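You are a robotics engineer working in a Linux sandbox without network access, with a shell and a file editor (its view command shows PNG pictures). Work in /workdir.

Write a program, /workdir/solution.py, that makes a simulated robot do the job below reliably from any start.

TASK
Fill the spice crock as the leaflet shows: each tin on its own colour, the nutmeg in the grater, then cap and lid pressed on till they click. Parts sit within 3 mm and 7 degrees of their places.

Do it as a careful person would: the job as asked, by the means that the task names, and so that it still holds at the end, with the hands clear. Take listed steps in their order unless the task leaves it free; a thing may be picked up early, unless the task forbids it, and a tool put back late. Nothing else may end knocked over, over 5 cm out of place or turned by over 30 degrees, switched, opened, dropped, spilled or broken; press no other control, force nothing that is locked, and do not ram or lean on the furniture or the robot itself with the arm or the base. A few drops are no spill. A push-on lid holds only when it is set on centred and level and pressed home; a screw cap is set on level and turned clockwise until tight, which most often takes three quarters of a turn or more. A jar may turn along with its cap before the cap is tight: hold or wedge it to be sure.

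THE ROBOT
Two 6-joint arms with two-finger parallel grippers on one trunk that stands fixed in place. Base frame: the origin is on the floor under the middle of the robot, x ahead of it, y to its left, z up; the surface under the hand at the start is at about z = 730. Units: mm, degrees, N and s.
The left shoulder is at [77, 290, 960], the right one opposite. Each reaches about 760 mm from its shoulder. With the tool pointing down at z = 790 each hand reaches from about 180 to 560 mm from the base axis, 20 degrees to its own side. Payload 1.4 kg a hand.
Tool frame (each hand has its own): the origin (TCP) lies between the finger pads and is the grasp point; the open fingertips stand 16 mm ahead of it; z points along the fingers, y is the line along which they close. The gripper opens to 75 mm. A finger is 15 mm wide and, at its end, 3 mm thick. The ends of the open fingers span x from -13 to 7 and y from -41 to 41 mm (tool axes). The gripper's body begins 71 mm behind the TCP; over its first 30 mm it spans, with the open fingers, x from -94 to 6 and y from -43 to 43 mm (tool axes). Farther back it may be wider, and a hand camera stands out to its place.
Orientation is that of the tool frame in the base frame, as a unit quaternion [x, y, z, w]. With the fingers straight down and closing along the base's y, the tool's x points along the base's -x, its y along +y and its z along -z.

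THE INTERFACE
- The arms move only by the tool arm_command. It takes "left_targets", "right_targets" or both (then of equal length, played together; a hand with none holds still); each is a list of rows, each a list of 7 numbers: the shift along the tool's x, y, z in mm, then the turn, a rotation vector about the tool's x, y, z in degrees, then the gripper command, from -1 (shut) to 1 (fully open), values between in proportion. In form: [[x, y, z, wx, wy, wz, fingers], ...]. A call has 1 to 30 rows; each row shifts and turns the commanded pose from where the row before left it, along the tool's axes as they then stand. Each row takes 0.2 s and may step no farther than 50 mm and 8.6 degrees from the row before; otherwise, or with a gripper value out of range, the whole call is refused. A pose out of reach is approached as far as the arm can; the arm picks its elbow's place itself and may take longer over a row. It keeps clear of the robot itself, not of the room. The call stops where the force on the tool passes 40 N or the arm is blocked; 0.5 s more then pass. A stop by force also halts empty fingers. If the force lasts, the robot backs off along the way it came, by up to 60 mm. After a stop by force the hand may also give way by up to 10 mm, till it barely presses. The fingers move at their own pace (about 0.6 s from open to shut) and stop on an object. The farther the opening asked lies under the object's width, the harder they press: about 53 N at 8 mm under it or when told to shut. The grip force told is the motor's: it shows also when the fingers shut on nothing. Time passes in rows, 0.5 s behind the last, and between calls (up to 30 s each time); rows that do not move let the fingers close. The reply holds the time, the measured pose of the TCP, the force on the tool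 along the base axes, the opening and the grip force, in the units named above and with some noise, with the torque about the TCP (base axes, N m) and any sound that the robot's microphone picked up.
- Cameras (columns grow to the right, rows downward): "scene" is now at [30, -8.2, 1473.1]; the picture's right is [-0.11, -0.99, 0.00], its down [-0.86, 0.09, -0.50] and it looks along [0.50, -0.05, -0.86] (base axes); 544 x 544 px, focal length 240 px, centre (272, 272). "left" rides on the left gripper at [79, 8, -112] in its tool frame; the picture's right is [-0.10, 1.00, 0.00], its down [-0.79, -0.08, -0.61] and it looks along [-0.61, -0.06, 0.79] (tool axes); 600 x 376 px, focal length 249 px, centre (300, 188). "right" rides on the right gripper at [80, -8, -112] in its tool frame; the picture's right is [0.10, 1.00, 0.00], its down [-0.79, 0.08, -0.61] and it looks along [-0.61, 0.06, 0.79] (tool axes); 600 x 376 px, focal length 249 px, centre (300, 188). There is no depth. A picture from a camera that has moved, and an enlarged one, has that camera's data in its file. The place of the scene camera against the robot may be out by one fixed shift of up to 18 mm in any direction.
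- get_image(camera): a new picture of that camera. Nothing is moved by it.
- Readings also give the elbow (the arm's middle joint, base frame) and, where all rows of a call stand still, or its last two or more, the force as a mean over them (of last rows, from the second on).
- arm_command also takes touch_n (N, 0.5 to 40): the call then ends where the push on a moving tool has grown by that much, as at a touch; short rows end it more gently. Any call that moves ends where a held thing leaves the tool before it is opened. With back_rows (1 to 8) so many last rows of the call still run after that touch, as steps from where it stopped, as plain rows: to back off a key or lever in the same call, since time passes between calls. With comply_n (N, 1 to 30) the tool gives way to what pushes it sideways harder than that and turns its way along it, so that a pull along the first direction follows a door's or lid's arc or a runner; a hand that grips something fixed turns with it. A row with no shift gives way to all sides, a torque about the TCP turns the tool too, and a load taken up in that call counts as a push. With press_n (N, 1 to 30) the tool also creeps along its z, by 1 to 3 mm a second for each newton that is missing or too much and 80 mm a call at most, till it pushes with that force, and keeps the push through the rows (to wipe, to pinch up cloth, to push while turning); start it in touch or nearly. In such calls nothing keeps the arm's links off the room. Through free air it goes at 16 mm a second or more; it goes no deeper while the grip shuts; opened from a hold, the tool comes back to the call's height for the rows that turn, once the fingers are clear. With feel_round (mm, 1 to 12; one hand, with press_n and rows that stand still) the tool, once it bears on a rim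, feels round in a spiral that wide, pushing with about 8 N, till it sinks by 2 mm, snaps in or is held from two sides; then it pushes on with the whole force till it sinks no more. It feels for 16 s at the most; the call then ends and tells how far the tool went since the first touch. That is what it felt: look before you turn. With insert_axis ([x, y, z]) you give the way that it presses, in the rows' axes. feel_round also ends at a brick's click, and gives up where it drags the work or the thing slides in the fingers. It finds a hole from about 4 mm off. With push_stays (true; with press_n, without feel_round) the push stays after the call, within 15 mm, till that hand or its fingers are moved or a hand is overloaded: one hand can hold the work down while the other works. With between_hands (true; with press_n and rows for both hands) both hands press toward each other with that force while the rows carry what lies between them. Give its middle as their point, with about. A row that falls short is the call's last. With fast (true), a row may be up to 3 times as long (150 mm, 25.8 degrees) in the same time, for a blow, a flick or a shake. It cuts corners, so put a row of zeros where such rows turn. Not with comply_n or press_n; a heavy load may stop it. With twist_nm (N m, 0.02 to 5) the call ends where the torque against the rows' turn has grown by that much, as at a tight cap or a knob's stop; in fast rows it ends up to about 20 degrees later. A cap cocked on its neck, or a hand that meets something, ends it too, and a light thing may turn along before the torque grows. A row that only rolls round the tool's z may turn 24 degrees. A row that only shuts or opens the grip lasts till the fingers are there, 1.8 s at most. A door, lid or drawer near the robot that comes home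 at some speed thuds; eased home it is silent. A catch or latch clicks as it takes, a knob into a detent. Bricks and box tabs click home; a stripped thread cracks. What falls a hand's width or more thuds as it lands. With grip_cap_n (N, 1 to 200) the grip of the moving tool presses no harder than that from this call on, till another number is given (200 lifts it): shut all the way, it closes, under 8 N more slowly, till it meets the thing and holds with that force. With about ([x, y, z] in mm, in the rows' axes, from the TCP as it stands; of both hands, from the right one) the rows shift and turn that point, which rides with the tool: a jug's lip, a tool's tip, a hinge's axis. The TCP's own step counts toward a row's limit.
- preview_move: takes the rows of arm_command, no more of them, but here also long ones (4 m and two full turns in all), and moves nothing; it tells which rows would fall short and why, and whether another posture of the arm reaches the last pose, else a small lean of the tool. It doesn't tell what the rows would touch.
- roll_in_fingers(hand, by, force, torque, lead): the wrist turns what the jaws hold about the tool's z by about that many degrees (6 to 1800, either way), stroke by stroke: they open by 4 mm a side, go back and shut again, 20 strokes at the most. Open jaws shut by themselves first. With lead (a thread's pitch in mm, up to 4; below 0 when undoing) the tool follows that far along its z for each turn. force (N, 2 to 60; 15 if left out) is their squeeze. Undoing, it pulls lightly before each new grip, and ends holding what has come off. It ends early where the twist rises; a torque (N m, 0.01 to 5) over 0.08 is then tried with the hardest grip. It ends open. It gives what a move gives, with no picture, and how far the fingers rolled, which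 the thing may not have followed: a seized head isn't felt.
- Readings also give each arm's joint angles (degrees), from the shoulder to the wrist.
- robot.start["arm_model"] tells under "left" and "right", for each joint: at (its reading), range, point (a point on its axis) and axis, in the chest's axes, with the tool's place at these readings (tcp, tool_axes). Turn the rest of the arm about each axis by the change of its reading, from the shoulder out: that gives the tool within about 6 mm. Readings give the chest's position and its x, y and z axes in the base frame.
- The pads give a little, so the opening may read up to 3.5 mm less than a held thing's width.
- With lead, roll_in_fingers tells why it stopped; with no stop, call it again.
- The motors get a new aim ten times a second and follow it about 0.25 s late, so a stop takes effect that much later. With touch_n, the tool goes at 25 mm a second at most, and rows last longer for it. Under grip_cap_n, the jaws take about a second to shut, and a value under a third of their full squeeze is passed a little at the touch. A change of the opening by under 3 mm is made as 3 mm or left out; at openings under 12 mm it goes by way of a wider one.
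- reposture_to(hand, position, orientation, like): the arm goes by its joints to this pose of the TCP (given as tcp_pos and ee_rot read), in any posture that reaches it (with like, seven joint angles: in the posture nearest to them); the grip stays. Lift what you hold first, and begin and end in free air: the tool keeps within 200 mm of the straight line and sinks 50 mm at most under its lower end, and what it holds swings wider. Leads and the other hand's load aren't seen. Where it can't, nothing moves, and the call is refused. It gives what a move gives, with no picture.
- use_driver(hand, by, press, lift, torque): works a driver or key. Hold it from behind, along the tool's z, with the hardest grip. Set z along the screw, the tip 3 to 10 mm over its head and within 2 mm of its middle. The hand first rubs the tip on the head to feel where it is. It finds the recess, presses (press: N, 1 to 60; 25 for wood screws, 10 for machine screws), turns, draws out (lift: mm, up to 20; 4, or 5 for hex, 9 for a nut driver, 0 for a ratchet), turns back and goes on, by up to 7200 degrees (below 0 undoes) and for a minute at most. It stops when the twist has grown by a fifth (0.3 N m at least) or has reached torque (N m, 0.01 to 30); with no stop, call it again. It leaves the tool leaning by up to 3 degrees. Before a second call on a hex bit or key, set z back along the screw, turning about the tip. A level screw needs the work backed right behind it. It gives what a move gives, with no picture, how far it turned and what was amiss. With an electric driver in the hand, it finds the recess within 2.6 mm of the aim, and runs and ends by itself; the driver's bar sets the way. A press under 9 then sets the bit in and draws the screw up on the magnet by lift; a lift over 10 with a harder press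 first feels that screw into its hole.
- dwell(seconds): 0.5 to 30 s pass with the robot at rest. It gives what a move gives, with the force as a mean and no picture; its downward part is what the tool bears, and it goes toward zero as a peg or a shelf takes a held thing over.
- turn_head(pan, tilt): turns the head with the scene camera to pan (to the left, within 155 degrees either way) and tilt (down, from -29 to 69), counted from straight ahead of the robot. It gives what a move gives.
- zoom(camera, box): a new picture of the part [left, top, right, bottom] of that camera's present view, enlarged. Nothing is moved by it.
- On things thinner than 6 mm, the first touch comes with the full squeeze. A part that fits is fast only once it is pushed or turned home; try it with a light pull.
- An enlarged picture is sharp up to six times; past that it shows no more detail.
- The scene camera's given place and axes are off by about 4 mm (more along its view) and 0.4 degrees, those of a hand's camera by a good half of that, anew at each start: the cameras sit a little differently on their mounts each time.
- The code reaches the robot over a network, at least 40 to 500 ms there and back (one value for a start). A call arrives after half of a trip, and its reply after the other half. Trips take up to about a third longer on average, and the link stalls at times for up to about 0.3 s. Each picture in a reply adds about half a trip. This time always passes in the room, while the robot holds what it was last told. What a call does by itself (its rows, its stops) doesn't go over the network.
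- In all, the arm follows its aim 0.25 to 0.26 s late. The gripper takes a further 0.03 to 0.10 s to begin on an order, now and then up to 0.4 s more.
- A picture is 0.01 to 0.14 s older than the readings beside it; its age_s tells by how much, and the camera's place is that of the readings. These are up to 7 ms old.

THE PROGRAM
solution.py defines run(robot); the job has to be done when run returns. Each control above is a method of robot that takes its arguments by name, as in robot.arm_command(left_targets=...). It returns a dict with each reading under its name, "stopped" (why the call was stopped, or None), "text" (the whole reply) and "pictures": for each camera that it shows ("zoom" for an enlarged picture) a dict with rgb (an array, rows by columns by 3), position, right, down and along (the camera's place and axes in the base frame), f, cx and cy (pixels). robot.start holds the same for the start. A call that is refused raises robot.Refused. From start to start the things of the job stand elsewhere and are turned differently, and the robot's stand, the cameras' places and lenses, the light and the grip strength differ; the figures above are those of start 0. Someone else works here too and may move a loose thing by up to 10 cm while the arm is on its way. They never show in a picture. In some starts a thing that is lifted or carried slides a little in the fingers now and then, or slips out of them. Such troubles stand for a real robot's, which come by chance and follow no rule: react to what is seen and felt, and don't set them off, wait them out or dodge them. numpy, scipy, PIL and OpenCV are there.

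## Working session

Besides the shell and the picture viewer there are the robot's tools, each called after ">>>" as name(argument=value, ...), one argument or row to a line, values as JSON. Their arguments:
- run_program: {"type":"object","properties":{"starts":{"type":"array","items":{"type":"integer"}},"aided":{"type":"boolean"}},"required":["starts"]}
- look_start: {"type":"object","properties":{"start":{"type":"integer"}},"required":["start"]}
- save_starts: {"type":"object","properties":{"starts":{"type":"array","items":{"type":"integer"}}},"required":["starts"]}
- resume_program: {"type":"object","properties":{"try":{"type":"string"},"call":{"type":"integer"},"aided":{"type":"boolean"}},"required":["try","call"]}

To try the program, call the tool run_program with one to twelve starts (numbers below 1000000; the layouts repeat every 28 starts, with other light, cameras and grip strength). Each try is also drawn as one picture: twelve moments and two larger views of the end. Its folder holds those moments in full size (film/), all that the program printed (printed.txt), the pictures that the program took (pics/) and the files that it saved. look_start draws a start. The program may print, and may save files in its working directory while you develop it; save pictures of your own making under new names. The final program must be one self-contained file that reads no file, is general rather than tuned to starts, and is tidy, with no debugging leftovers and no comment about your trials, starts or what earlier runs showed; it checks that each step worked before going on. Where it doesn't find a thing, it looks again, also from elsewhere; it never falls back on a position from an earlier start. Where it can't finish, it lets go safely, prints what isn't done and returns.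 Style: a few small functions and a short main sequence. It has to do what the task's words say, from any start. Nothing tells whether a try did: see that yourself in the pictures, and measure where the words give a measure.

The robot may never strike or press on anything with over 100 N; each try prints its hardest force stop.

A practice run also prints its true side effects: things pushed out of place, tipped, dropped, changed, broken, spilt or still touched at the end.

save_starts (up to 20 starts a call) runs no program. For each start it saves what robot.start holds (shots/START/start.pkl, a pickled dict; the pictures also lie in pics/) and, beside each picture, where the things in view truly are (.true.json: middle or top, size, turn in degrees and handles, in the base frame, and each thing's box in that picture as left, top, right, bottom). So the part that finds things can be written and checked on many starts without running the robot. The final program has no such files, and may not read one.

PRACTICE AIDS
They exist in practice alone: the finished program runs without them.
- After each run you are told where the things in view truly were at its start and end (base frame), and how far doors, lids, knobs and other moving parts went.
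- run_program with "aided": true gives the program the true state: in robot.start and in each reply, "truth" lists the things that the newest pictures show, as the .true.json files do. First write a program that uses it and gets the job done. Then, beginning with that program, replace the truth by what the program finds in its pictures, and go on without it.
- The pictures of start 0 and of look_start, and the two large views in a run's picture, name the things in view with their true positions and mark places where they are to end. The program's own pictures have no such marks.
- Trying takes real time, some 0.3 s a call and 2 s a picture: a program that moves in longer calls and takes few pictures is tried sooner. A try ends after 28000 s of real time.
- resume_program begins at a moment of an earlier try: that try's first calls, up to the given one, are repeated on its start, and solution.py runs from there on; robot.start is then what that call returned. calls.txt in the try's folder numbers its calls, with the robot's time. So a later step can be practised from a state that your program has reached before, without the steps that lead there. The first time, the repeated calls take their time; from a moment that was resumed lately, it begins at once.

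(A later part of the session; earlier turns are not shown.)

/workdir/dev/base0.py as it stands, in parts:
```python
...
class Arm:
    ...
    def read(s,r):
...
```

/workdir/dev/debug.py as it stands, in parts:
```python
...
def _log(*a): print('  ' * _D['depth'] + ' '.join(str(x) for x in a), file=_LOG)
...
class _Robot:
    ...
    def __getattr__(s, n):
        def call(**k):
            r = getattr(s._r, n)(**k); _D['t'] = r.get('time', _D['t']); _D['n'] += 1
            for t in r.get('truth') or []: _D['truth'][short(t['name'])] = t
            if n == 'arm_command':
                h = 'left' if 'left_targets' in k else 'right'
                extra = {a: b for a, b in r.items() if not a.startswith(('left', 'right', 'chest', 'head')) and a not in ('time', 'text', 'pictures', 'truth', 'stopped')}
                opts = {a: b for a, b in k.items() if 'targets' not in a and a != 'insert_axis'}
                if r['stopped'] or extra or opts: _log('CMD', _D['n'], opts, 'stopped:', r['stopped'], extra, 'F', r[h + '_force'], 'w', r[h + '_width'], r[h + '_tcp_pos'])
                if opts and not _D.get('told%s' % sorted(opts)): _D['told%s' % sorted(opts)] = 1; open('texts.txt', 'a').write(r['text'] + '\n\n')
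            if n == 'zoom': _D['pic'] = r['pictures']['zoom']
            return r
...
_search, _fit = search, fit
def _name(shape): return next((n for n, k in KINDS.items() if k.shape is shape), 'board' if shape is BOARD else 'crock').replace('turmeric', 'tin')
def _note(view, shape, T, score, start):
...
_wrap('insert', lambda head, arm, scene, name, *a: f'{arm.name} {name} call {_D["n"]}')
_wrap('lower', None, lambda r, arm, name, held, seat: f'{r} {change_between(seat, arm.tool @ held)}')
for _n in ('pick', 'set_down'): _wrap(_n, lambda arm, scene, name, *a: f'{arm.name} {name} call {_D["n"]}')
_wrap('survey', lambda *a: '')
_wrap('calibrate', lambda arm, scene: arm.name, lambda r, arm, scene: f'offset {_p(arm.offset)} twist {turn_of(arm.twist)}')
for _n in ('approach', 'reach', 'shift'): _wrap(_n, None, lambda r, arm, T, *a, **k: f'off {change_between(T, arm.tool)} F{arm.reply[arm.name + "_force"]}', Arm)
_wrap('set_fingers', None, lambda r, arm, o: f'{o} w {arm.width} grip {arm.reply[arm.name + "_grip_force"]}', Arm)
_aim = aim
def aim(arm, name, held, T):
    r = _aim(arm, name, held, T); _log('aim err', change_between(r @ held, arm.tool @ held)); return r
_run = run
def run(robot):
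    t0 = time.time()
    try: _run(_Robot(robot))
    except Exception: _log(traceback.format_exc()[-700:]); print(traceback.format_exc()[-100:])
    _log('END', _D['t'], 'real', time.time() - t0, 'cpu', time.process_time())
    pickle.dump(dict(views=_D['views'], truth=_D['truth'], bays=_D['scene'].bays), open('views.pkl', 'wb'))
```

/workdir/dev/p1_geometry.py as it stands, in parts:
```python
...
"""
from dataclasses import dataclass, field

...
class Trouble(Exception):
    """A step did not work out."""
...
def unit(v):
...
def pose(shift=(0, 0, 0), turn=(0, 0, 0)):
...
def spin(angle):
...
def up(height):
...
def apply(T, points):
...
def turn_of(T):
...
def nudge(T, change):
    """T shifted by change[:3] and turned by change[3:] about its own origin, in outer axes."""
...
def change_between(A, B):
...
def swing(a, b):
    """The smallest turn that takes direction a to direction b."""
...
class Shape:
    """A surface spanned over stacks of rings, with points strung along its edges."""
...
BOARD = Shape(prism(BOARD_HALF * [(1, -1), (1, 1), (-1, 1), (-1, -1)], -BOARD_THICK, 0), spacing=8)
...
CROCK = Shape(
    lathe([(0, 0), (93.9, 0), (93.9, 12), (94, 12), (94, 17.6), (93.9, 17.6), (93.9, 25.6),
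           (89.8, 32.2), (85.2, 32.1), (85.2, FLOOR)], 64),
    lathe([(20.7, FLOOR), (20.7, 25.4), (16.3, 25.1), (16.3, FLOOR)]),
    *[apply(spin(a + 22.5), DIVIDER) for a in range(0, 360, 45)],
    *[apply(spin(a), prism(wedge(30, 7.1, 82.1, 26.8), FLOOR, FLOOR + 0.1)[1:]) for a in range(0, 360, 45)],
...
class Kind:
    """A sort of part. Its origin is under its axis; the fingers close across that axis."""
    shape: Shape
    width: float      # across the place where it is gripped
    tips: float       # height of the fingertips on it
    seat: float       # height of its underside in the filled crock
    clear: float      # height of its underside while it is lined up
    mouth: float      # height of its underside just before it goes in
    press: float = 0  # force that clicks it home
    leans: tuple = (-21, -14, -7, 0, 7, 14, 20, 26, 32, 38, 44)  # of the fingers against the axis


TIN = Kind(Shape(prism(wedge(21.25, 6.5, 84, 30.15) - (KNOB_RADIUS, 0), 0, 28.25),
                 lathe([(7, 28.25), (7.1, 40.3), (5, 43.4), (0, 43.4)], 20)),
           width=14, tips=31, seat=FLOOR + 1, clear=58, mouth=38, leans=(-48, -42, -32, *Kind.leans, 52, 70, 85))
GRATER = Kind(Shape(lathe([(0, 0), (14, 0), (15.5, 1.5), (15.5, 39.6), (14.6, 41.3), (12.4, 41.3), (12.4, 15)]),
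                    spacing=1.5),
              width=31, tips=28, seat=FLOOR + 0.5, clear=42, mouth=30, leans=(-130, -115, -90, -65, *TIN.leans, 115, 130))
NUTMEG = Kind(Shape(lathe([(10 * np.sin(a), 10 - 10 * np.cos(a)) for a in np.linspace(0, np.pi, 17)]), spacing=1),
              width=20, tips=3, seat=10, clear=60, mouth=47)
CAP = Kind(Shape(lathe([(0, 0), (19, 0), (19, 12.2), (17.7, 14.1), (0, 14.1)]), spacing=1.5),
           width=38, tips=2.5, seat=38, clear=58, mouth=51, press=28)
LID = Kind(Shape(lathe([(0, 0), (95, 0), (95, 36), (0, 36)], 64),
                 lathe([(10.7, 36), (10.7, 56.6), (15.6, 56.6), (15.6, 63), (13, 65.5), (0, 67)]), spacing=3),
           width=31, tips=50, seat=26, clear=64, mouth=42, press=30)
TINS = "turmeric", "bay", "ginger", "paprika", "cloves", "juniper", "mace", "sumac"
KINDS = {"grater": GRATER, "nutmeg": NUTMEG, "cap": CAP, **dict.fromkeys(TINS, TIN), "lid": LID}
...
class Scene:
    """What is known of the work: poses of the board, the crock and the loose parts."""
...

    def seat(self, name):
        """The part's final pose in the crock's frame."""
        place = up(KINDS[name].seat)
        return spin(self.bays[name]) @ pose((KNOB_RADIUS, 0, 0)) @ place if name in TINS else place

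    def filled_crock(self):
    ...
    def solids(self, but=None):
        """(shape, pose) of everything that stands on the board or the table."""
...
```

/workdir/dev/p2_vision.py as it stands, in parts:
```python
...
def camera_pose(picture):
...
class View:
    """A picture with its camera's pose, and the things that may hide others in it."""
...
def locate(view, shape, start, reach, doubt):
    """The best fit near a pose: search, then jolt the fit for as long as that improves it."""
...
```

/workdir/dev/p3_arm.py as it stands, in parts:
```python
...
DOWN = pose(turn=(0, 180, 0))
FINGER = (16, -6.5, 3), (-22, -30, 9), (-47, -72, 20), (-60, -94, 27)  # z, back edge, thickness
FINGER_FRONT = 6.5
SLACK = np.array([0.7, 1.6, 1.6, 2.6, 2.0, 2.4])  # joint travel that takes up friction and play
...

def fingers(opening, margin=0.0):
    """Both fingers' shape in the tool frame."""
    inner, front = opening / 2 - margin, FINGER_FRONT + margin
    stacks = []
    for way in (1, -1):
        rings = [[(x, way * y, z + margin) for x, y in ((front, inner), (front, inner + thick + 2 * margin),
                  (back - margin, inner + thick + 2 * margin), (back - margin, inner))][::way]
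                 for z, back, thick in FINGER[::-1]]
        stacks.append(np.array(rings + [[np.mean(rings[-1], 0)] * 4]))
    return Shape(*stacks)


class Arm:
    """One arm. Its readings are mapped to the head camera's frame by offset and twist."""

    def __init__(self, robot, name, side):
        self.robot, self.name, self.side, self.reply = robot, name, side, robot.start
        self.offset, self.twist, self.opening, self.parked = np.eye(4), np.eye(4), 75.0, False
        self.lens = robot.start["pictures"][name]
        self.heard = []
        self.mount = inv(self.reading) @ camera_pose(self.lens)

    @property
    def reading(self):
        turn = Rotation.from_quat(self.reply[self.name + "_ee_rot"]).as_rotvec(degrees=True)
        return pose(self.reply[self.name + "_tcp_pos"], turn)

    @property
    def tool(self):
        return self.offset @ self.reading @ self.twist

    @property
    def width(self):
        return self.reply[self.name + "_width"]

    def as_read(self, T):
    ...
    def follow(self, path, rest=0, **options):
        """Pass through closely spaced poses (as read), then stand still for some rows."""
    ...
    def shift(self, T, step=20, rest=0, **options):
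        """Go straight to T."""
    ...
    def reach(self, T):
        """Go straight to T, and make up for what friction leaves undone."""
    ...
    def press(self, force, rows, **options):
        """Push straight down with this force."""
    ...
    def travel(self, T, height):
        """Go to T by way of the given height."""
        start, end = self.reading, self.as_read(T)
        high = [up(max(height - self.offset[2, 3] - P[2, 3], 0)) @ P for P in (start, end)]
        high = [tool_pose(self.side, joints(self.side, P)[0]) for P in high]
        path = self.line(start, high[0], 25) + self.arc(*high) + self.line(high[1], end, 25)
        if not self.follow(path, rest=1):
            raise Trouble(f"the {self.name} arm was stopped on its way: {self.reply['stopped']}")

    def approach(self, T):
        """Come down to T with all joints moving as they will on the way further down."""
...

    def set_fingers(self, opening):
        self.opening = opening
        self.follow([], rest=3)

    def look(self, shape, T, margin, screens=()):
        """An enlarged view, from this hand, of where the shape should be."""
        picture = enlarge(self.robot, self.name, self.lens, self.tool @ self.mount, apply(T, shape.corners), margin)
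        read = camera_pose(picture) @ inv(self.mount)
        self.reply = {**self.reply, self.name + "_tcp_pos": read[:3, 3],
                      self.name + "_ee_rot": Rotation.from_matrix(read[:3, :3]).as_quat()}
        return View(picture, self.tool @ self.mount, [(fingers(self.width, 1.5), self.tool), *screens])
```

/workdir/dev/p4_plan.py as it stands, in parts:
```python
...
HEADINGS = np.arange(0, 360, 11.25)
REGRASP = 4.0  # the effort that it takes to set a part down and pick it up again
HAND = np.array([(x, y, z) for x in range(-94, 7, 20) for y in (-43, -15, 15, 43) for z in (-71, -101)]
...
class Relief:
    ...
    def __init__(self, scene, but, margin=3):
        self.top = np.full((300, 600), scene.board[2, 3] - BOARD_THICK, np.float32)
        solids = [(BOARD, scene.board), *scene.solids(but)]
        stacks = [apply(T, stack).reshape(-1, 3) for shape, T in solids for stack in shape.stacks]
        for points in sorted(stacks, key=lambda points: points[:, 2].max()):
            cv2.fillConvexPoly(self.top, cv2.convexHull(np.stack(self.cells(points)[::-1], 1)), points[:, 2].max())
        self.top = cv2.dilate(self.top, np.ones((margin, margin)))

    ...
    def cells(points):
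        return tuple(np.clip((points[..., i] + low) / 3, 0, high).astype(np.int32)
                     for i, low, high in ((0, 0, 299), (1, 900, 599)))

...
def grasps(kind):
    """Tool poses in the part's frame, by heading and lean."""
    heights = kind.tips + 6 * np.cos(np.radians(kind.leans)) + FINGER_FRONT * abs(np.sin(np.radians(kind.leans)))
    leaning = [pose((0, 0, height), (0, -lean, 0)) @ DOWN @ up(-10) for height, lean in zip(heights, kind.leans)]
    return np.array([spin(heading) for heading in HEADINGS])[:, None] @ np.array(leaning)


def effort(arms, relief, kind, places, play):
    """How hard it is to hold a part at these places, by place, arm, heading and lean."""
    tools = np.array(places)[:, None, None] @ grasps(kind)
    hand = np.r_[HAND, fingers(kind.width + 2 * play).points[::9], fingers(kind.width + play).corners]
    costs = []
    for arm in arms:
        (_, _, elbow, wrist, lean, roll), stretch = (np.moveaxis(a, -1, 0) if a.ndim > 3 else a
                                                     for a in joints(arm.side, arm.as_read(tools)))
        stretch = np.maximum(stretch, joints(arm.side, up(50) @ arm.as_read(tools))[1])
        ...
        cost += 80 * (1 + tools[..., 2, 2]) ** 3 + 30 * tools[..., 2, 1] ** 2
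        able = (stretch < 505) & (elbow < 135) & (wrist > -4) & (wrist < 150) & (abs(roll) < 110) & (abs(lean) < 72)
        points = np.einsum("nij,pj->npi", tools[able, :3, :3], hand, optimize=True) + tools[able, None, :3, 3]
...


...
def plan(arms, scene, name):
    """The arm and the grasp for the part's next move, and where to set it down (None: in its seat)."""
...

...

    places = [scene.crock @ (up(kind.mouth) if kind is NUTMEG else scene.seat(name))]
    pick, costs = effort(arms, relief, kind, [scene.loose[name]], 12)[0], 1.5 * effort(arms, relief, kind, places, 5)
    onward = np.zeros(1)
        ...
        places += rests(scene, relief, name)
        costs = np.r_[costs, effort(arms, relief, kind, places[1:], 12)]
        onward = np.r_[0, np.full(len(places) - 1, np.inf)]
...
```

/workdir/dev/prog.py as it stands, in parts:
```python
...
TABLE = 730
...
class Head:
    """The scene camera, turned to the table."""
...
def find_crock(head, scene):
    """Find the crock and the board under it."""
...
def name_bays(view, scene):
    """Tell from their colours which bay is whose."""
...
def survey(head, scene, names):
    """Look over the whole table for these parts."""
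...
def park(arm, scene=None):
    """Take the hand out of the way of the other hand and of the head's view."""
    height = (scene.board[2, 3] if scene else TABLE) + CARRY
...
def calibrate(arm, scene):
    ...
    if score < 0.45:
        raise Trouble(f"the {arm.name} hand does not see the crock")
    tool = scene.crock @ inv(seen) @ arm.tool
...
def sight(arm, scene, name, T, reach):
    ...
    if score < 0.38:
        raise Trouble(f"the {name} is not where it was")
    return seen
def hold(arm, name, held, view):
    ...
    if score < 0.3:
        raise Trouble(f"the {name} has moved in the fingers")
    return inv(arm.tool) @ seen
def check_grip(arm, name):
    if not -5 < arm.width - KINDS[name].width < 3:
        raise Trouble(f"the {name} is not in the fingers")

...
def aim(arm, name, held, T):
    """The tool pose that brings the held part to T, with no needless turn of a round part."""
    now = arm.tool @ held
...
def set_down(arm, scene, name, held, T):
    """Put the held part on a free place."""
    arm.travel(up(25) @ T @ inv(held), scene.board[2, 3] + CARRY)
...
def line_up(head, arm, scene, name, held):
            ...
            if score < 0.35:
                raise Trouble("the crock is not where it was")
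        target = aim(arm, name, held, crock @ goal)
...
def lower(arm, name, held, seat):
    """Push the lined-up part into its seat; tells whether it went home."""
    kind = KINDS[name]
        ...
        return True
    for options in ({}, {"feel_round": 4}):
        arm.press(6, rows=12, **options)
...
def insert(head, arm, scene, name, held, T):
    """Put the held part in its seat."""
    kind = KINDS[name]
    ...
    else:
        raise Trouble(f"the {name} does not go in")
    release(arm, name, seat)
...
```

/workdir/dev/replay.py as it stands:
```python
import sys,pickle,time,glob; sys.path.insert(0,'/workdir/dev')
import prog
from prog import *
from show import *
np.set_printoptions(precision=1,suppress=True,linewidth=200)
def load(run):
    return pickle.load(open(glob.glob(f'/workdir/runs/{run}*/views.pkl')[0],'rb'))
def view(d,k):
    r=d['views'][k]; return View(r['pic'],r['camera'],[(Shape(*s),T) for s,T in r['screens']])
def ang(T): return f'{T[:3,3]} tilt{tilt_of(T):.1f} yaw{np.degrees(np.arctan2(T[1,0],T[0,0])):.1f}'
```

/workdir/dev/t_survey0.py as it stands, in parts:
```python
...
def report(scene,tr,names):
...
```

View /tmp/m1.png

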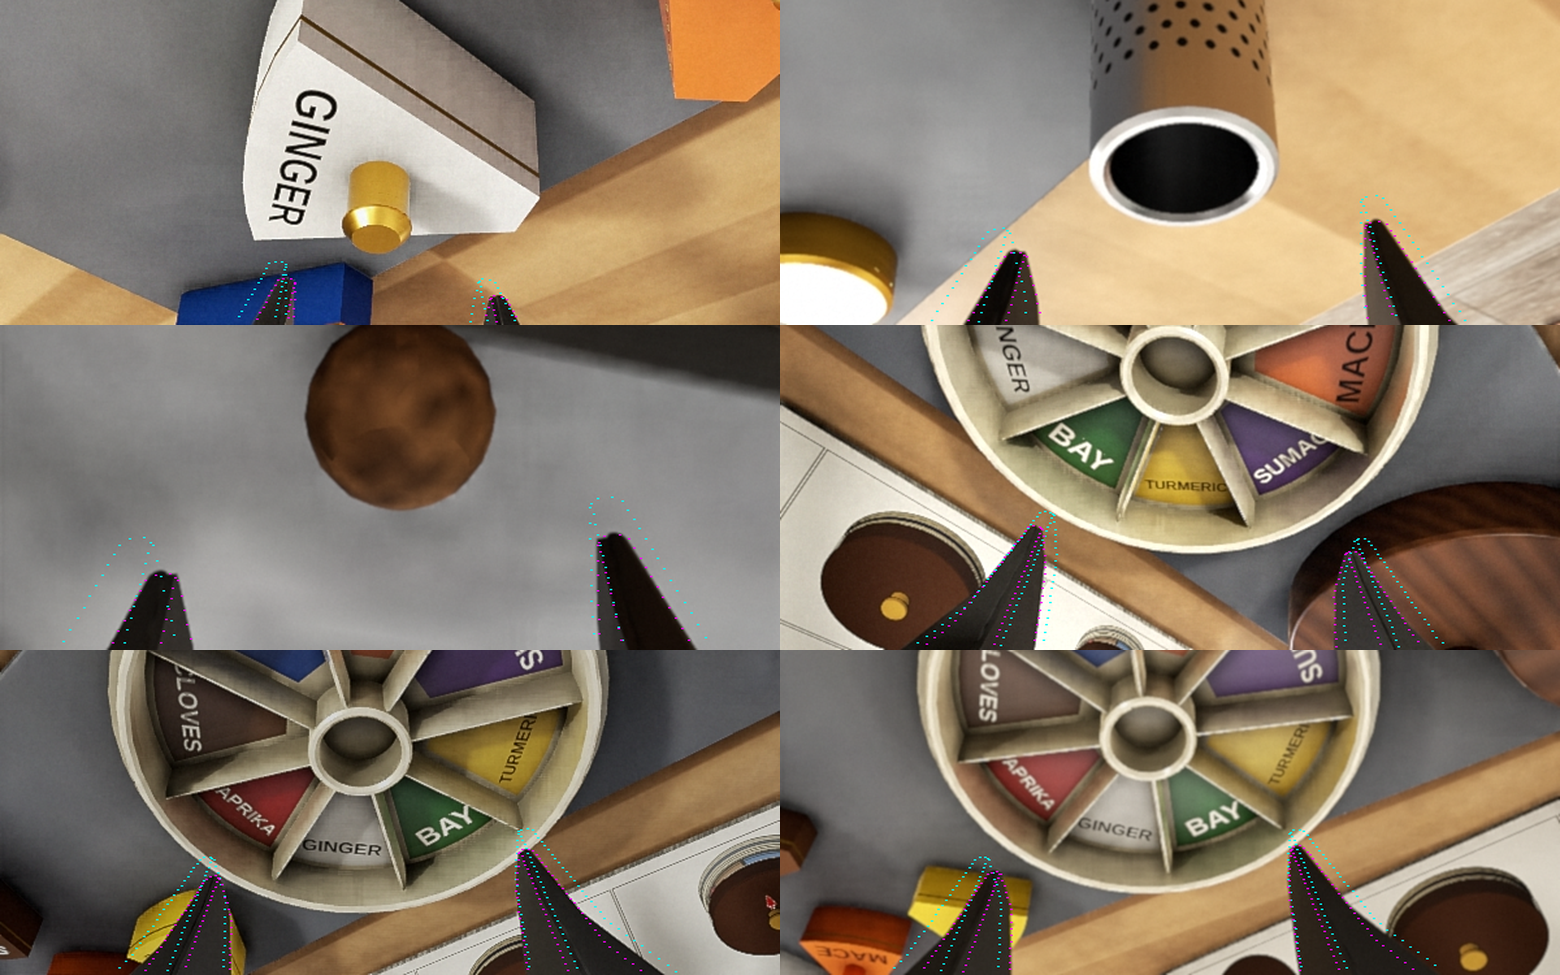

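```bash
cd /workdir; cat > /tmp/a.py <<'E'
import sys; sys.path.insert(0,'/workdir/dev')
from replay import *
class R: pass
out={'left':[],'right':[]}
for s in range(28):
    r=R(); r.start=pickle.load(open(f'shots/{s}/start.pkl','rb'))
    for n,side in (('left',1),('right',-1)):
        a=Arm(r,n,side); v=View(a.lens,a.tool@a.mount); F=fingers(a.width)
        F=Shape(*[st[2:] for st in F.stacks],spacing=1)
        T,sc=locate(v,F,a.tool@pose((-3,0,-1)),8,(5,5,.2,.2)); out[n].append([*(inv(a.tool)@T)[:3,3],sc*10,*a.mount[:3,3],*(inv(T)@v.camera)[:3,3],a.lens['f']])
for n,o in out.items():
    o=np.array(o); print(n,'mean',o.mean(0),'\nstd',o.std(0)); print(o[[0,1,2,14]]); print('x',o[:,0],'\nz',o[:,2])
E
python3 /tmp/a.py
```

```text
left mean [  -0.6   -0.4   -1.     5.3   79.5    7.5 -112.1   80.     7.8 -111.2  249.1] 
std [2.9 1.7 2.1 0.4 1.3 1.1 0.2 2.3 1.3 2.1 0. ]
[[  -0.8    1.1   -1.3    5.3   81.3    8.1 -112.1   82.     6.9 -110.9  249.1]
 [   4.5   -0.    -6.7    4.1   81.1    7.3 -112.    76.6    7.2 -105.3  249.1]
 [  -5.3    0.4   -0.2    5.2   77.5    7.9 -112.3   82.7    7.5 -112.2  249.1]
 [  -6.1    1.     2.4    5.2   78.     9.1 -112.    84.     8.1 -114.5  249.1]]
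x [-0.8  4.5 -5.3 -5.1  1.8  1.  -0.9 -2.   1.8  5.5 -0.4 -0.8  0.4  4.2 -6.1  0.6 -0.5  1.9 -3.6 -1.1  1.4  0.6 -4.8 -1.3 -4.4 -0.3 -1.9 -0.2] 
z [-1.3 -6.7 -0.2 -1.4 -2.2 -2.1 -0.6 -0.   0.6 -4.5 -0.1 -2.3 -2.  -2.4  2.4 -3.4  1.2 -2.9  2.8  0.2  0.2 -1.3 -3.7 -0.   1.4 -1.2  1.3  0.5]
right mean [  -0.5   -0.1   -1.3    5.7   79.7   -7.8 -111.8   80.1   -7.7 -110.6  249.1] 
std [2.1 1.6 1.9 0.3 0.7 0.8 0.1 2.  1.3 1.9 0. ]
[[  -1.     2.    -3.7    5.5   79.8   -6.8 -111.8   80.7   -8.7 -108.2  249.1]
 [  -3.7    3.     1.2    5.7   80.1   -6.5 -111.7   83.6   -9.6 -113.   249.1]
 [  -2.3   -2.3   -3.2    6.1   79.5   -9.1 -111.9   81.6   -6.9 -108.8  249.1]
 [  -3.1   -0.2   -0.4    5.5   78.7   -8.8 -111.6   81.7   -8.6 -111.3  249.1]]
x [-1.  -3.7 -2.3 -1.1 -5.2  2.6 -1.4 -3.2  3.2 -1.3 -0.1  1.8 -1.9 -0.  -3.1 -1.5  3.  -1.9  0.5  1.9  1.2 -0.1  1.2 -3.1 -1.4  1.2  0.4  0.1] 
z [-3.7  1.2 -3.2 -1.9  0.7 -3.1 -1.2  2.5 -2.8 -0.4 -5.2 -4.6  0.3 -1.1 -0.4 -2.4 -4.7  0.4 -1.3 -2.3 -1.7 -0.2 -0.5  0.7 -2.5  0.6  0.3  1. ]
```

```bash
cd /workdir; python3 - <<'E'
p='/workdir/dev/p3_arm.py'; s=open(p).read()
s=s.replace("FINGER = (16, -6.5, 3), (-22, -30, 9)","FINGER = (15, -7, 3), (-23, -30.5, 9)").replace("FINGER_FRONT = 6.5","FINGER_FRONT = 6")
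s=s.replace('''        self.heard = []
        self.mount = inv(self.reading) @ camera_pose(self.lens)''','''        self.held, self.heard = None, []
        self.mount = self.given_mount = inv(self.reading) @ camera_pose(self.lens)''').replace("camera_pose(picture) @ inv(self.mount)","camera_pose(picture) @ inv(self.given_mount)")
s=s.replace('''    @property
    def width''','''    @property
    def part(self):
        return self.tool @ self.held

    @property
    def width''')
s=s.replace('''def fingers(opening, margin=0.0):
    """Both fingers' shape in the tool frame."""''','''def fingers(opening, margin=0.0, profile=FINGER):
    """Both fingers' shape in the tool frame."""''').replace("in FINGER[::-1]]","in profile[::-1]]")
open(p,'w').write(s)

p='/workdir/dev/p1_geometry.py'; s=open(p).read()
s=s.replace("    tips: float       # height of the fingertips on it","    tips: tuple       # heights of the fingertips on it, the best first")
s=s.replace("tips=31,","tips=(30.5,),").replace("tips=28,","tips=(25,),").replace("tips=3,","tips=(1.5,),").replace("tips=2.5,","tips=(1.5, 4.5),").replace("tips=50,","tips=(48,),").replace("32, 38, 44)","32, 38, 44, 48)").replace("*Kind.leans, 52, 70, 85","*Kind.leans, 54, 70, 85")
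open(p,'w').write(s)

p='/workdir/dev/p4_plan.py'; s=open(p).read()
a=s.index("        solids = [(BOARD"); b=s.index("        self.top = cv2.dilate")
s=s[:a]+'''        faces = np.concatenate([apply(T, shape.triangles) for shape, T in [(BOARD, scene.board), *scene.solids(but)]])
        heights, outlines = faces[..., 2].max(1), np.stack(self.cells(faces)[::-1], -1)
        for i in np.argsort(heights):
            cv2.fillConvexPoly(self.top, outlines[i], heights[i])
'''+s[b:]
s=s.replace("np.full((300, 600)","np.full((450, 900)").replace("(points[..., i] + low) / 3","(points[..., i] + low) / 2").replace("((0, 0, 299), (1, 900, 599))","((0, 0, 449), (1, 900, 899))")
a=s.index("    heights = kind.tips"); b=s.index("    return np.array([spin(heading)")
s=s[:a]+'''    leaning = [pose(turn=(0, -lean, 0)) @ DOWN @ pose(-PAD) for lean in kind.leans]
    leaning = [up(tips - apply(T, FINGER_ENDS)[:, 2].min()) @ T for tips in kind.tips for T in leaning]
'''+s[b:]
s=s.replace("REGRASP = 4.0","PAD, FINGER_ENDS = np.array([-1.5, 0, 10]), [(6.5, 0, 16), (-6.5, 0, 16)]\nREGRASP = 4.0")
s=s.replace('''        able = (stretch''','''        cost += np.repeat(np.subtract(kind.tips, kind.tips[0]), len(kind.leans)) / 6
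        able = (stretch''')
s=s.replace("[scene.loose[name]], 12)","[scene.loose[name]], PLAY)").replace("places[1:], 12)","places[1:], PLAY)").replace("places, 5)","places, PLAY / 2)").replace("REGRASP = 4.0","PLAY = 10  # between each open finger and the part\nREGRASP = 4.0")
open(p,'w').write(s)
E
cat > dev/p6_job.py <<'E'
# ---------------------------------------------------------------- handling the parts

CARRY = 140  # height of the hand over the board between places


def park(arm, floor):
    """Take the hand out of the way of the other hand and of the head's view."""
    if not arm.parked:
        arm.travel(pose((150, 560 * arm.side, 1000), (0, 0, 30 * arm.side)) @ DOWN, floor + CARRY)
    arm.parked = True


def calibrate(arm, scene):
    """Find the hand's camera by a look at the fingers, and the hand by a look at the crock."""
    out = unit((scene.crock[:3, 3] - (60, 300 * arm.side, 0)) * (1, 1, 0))
    over = pose(scene.crock[:3, 3] - 35 * out + (0, 0, 135), swing((1, 0, 0), out))
    arm.opening = 60
    arm.travel(over @ pose(turn=(0, -14, 0)) @ DOWN, scene.floor + CARRY)
    tips = fingers(arm.width, profile=FINGER[:2])
    view = arm.look(tips, arm.tool, 10)
    view.screens = []
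    seen, score = locate(view, tips, arm.tool, 10, (6, 6, 0.1, 0.1))
    if score < 0.4:
        raise Trouble(f"the {arm.name} hand does not see its fingers")
    arm.mount = inv(seen) @ view.camera
    seen, score = locate(arm.look(CROCK, scene.crock, 35), CROCK, scene.crock, 45, (20, 20, 5, 8))
    if score < 0.45:
        raise Trouble(f"the {arm.name} hand does not see the crock")
    tool = scene.crock @ inv(seen) @ arm.tool
    arm.offset = pose(tool[:3, 3] - arm.reading[:3, 3])
    arm.twist = inv(arm.offset @ arm.reading) @ tool


def sight(arm, scene, name, T, reach):
    """The pose of a part near T, as this hand sees it."""
    others = [(shape, P) for shape, P in scene.solids(but=name) if norm(P[:3, 3] - T[:3, 3]) < 80]
    view = arm.look(KINDS[name].shape, T, reach + 8, others)
    seen, score = locate(view, KINDS[name].shape, T, reach, (10, 10, 4, 8))
    if score < 0.38:
        raise Trouble(f"the {name} is not where it was")
    return seen


def gripped(arm, name):
    return arm.held is not None and -5 < arm.width - KINDS[name].width < 3


def check_hold(arm, name, view=None):
    """Make sure that the part is in the fingers, and see how it sits there."""
    if not gripped(arm, name):
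        raise Trouble(f"the {name} is not in the fingers")
    shape = KINDS[name].shape
    seen, score = locate(view or arm.look(shape, arm.part, 15), shape, arm.part, 10, (5, 5, 5, 8))
    if score < 0.3:
        raise Trouble(f"the {name} has moved in the fingers")
    arm.held = inv(arm.tool) @ seen


def way_out(T, distance):
    """The shift by which the hand leaves a part."""
    return pose(distance * unit(0.6 * T[:3, 2] + (0, 0, 1)))


def aim(arm, name, T):
    """The tool pose that brings the held part to T, with no needless turn of a round part."""
    if KINDS[name] is not TIN:
        T = nudge(arm.part, np.r_[(T - arm.part)[:3, 3], swing(arm.part[:3, 2], T[:3, 2])])
    return T @ inv(arm.held)


def pick(arm, scene, name, grasp):
    """Take the part up."""
    T, arm.opening = scene.loose[name], KINDS[name].width + 2 * PLAY
    arm.travel(way_out(T, 55) @ T @ grasp, scene.floor + CARRY)
    T = sight(arm, scene, name, T, 28)
    arm.approach(way_out(T, 22) @ T @ grasp)
    T = sight(arm, scene, name, T, 8)
    arm.reach(T @ grasp)
    arm.held = inv(arm.tool) @ T
    arm.set_fingers(0, grip_cap_n=20 if name == "nutmeg" else 200)
    arm.shift(way_out(T, 30) @ arm.tool, step=10, rest=1)
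    check_hold(arm, name)


def release(arm, name):
    T, arm.held = arm.part, None
    arm.set_fingers(KINDS[name].width + PLAY)
    arm.shift(way_out(T, 35) @ arm.tool, step=10, rest=1)


def set_down(arm, scene, name, T):
    """Put the held part on a free place."""
    arm.travel(up(25) @ T @ inv(arm.held), scene.floor + CARRY)
    check_hold(arm, name)
    arm.approach(up(10) @ aim(arm, name, T))
    arm.press(3, rows=8)
    scene.loose[name] = pose((arm.part - T)[:3, 3] * (1, 1, 0)) @ T
    release(arm, name)


def line_up(head, arm, scene, name):
    """Bring the held part over its seat; returns the crock's pose as seen."""
    kind, filled, crock = KINDS[name], scene.filled_crock(), scene.crock
    goal = up(kind.clear - kind.seat) @ scene.seat(name)
    for attempt in range(5):
        arm.approach(aim(arm, name, crock @ goal))
        view = head.look(apply(crock, (0, 0, 50)), 150) if kind is LID else arm.look(kind.shape, arm.part, 50)
        check_hold(arm, name, view)
        if kind is not LID:
            view.screens.append((kind.shape, arm.part))
            crock, score = locate(view, filled, crock, 6 if attempt else 25, (10, 10, 3, 3))
            if score < 0.35:
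                raise Trouble("the crock is not where it was")
        error = change_between(arm.part, aim(arm, name, crock @ goal) @ arm.held)
        if norm(error[:2]) < 2.5 and abs(error[2]) < 4 and norm(error[3:]) < 1.5:
            break
    return crock


def lower(arm, name, seat):
    """Push the lined-up part into its seat; tells whether it went home."""
    kind = KINDS[name]
    arm.heard.clear()
    arm.reach(aim(arm, name, up(kind.mouth - kind.seat) @ seat))
    if kind is NUTMEG:
        return True
    for options in ({}, {"feel_round": 4}):
        arm.press(6, rows=12, **options)
        if kind.press:
            arm.press(kind.press, rows=8)
        if not gripped(arm, name):
            raise Trouble(f"the {name} is not in the fingers")
        if "snap" in str(arm.heard) if kind.press else (arm.part - seat)[2, 3] < 4:
            return True
    return False


def insert(head, arm, scene, name, T):
    """Put the held part in its seat."""
    kind = KINDS[name]
    arm.travel(up(scene.floor + kind.clear + 15 - T[2, 3]) @ T @ inv(arm.held), scene.floor + CARRY)
    for _ in range(3):
        seat = line_up(head, arm, scene, name) @ scene.seat(name)
        if lower(arm, name, seat):
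            break
        arm.shift(up(scene.floor + kind.clear + 5 - arm.part[2, 3]) @ arm.tool, step=6)
    else:
        raise Trouble(f"the {name} does not go in")
    release(arm, name)
    arm.look(kind.shape, seat, 50)
    scene.seated.append(name)
    del scene.loose[name]


def move(head, arms, scene, name):
    """Take the part to its seat, or to a place from which it can be taken better."""
    if name not in scene.loose:
        raise Trouble(f"the {name} is not to be seen")
    arm, grasp, place, final = plan(arms, scene, name)
    for other in arms:
        if other is not arm or name in ("lid", "cap"):
            park(other, scene.floor)
    if name in ("lid", "cap"):
        find_crock(head, scene)
    pick(arm, scene, name, grasp)
    if final:
        insert(head, arm, scene, name, place)
    else:
        set_down(arm, scene, name, place)


def clear_hands(arms, scene, name):
    """Put back what is still held, and take the hands away."""
    for arm in arms:
        if gripped(arm, name):
            with suppress(Trouble):
                set_down(arm, scene, name, scene.loose[name])
        if arm.held is not None:
            release(arm, name)
        park(arm, scene.floor)


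def install(head, arms, scene, name):
    """Move one part till it is in its seat, looking afresh whenever something goes amiss."""
    for _ in range(8):
        try:
            move(head, arms, scene, name)
        except Trouble as trouble:
            print(f"Looking again: {trouble}")
            clear_hands(arms, scene, name)
            find_crock(head, scene)
            survey(head, scene, [other for other in KINDS if other not in scene.seated])
        if name in scene.seated:
            return
    raise Trouble(f"the {name} could not be put in")


def run(robot):
    arms, scene = (Arm(robot, "left", 1), Arm(robot, "right", -1)), Scene()
    for arm in arms:
        park(arm, TABLE)
    head = Head(robot)
    name_bays(find_crock(head, scene), scene)
    survey(head, scene, KINDS)
    for arm in arms[::-1]:
        calibrate(arm, scene)
        park(arm, scene.floor)
    for name in KINDS:
        install(head, arms, scene, name)
    for arm in arms:
        park(arm, scene.floor)
    head.look(apply(scene.crock, (0, 0, 50)), 150)
E
python3 - <<'E'
p='/workdir/dev/p1_geometry.py'; s=open(p).read()
s=s.replace("from dataclasses","from contextlib import suppress\nfrom dataclasses").replace('''    def seat(self''','''    @property
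    def floor(self):
        return self.board[2, 3]

    def seat(self''')
open(p,'w').write(s)
p='/workdir/dev/p3_arm.py'; s=open(p).read()
s=s.replace('''    def set_fingers(self, opening):
        self.opening = opening
        self.follow([], rest=3)''','''    def set_fingers(self, opening, **options):
        self.opening = opening
        self.follow([], rest=3, **options)''').replace('''        start, end = self.reading, self.as_read(T)
        high''','''        start, end, self.parked = self.reading, self.as_read(T), False
        high''')
open(p,'w').write(s)
p='/workdir/dev/p4_plan.py'; s=open(p).read()
s=s.replace("scene.board[2, 3]","scene.floor")
open(p,'w').write(s)
p='/workdir/dev/debug.py'; s=open(p).read()
s=s.replace("lambda r, arm, name, held, seat: f'{r} {change_between(seat, arm.tool @ held)}'","lambda r, arm, name, seat: f'{r} {name} {change_between(seat, arm.part)}'").replace("lambda r, arm, o: f'{o} w","lambda r, arm, o, **k: f'{o} w")
s=s.replace('''def aim(arm, name, held, T):
    r = _aim(arm, name, held, T); _log('aim err', change_between(r @ held, arm.tool @ held)); return r''','''def aim(arm, name, T):
    r = _aim(arm, name, T); _log('aim err', change_between(r @ arm.held, arm.part)); return r''').replace("twist {turn_of(arm.twist)}'","twist {turn_of(arm.twist)} mount {(arm.mount - arm.given_mount)[:3,3]}'")
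s=s.replace("'board' if shape is BOARD else 'crock')","'board' if shape is BOARD else 'crock' if len(shape.stacks) > 2 else 'fingers')").replace("extra = {a: b for a, b in r.items() if not a.startswith(('left',","extra = {a: b for a, b in r.items() if not a.startswith(('stopped', 'left',").replace("if r['stopped'] or extra or opts:","if r['stopped'] or extra or 'press_n' in opts:")
s=s.replace("    _log('END'","    _log('END', _D['scene'].seated if 'scene' in _D else '')\n    _log('END'")
open(p,'w').write(s)
p='/workdir/dev/replay.py'; s=open(p).read()
s=s.replace("glob.glob(f'/workdir/runs/{run}*/views.pkl')[0]","f'/workdir/runs/{run}/views.pkl'")
open(p,'w').write(s)
E
python3 dev/build.py debug
cat > /tmp/a.py <<'E'
import sys; sys.path.insert(0,'/workdir/dev')
from replay import *
from t_survey0 import report
import truth
class R: pass
class H:
    def __init__(s,d): s.q=[view(d,k) for k in range(5)]
    def look(s,*a): return s.q.pop(0)
for s in (2,1,14):
    d=load(f'012_start{s}'); h=H(d); sc=Scene(); name_bays(find_crock(h,sc),sc); survey(h,sc,KINDS); print(report(sc,truth.load(s),KINDS))
    r=R(); r.start=pickle.load(open(f'shots/{s}/start.pkl','rb')); arms=Arm(r,'left',1),Arm(r,'right',-1)
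    for n in KINDS:
        t=time.time(); out=[]
        try:
            for k in range(4):
                a,G,P,fin=plan(arms,sc,n); out.append(f'{a.name[0]}{np.degrees(np.arctan2(-G[2,0],-G[2,2])):.0f}'); sc.loose[n]=P
                if fin: break
        except Trouble as e: out.append('FAIL')
        sc.seated.append(n); del sc.loose[n]; print(n,*out,f'({time.time()-t:.0f}s)',end=' | ')
    print()
E
python3 /tmp/a.py
```

```text
['grater [-4.4 -2.8  1.1] dt7/0 dy0', 'nutmeg [19.2  0.4  0. ] dt0/0 dy0']
grater l26 (0s) | nutmeg l26 (0s) | cap l48 (0s) | turmeric r20 l26 (1s) | bay r-14 l32 (1s) | ginger r26 (0s) | paprika r20 (0s) | cloves r14 (0s) | juniper r32 (0s) | mace r20 (0s) | sumac r7 l20 (1s) | lid l26 (0s) | 
[]
grater l-48 r26 (1s) | nutmeg l32 (0s) | cap l32 (0s) | turmeric r26 r38 (1s) | bay r-7 r38 (1s) | ginger r32 (0s) | paprika r-21 (0s) | cloves r20 (0s) | juniper r32 r20 (1s) | mace r26 (0s) | sumac r-14 l26 (1s) | lid l38 (0s) | 
[]
grater l26 (0s) | nutmeg l26 (0s) | cap l26 (0s) | turmeric r32 l32 (1s) | bay l-48 l32 (1s) | ginger r38 (0s) | paprika r32 (0s) | cloves r26 (0s) | juniper r32 (0s) | mace r38 (0s) | sumac r0 l20 (2s) | lid l26 (0s) | 
```

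```bash
cd /workdir; ls; wc -l dev/*.py
```

```text
dev
kin0.py
pics
runs
shots
solution.py
start0
tab.py
    17 dev/an3.py
    21 dev/an4.py
    30 dev/base0.py
    31 dev/bench.py
     8 dev/build.py
    35 dev/cal_crock.py
    50 dev/cal_crock2.py
    26 dev/cal_rest.py
    20 dev/cal_tin.py
    42 dev/collect1.py
    58 dev/collect2.py
    25 dev/collect3.py
    96 dev/debug.py
    40 dev/kin.py
    13 dev/mont.py
   192 dev/p1_geometry.py
   174 dev/p2_vision.py
   145 dev/p3_arm.py
   101 dev/p4_plan.py
   168 dev/p5_survey.py
   212 dev/p6_job.py
   996 dev/prog.py
    10 dev/replay.py
    14 dev/show.py
    24 dev/t_dbg.py
    12 dev/t_fingers.py
    29 dev/t_survey0.py
     9 dev/truth.py
   123 dev/vis0.py
  2721 total
```

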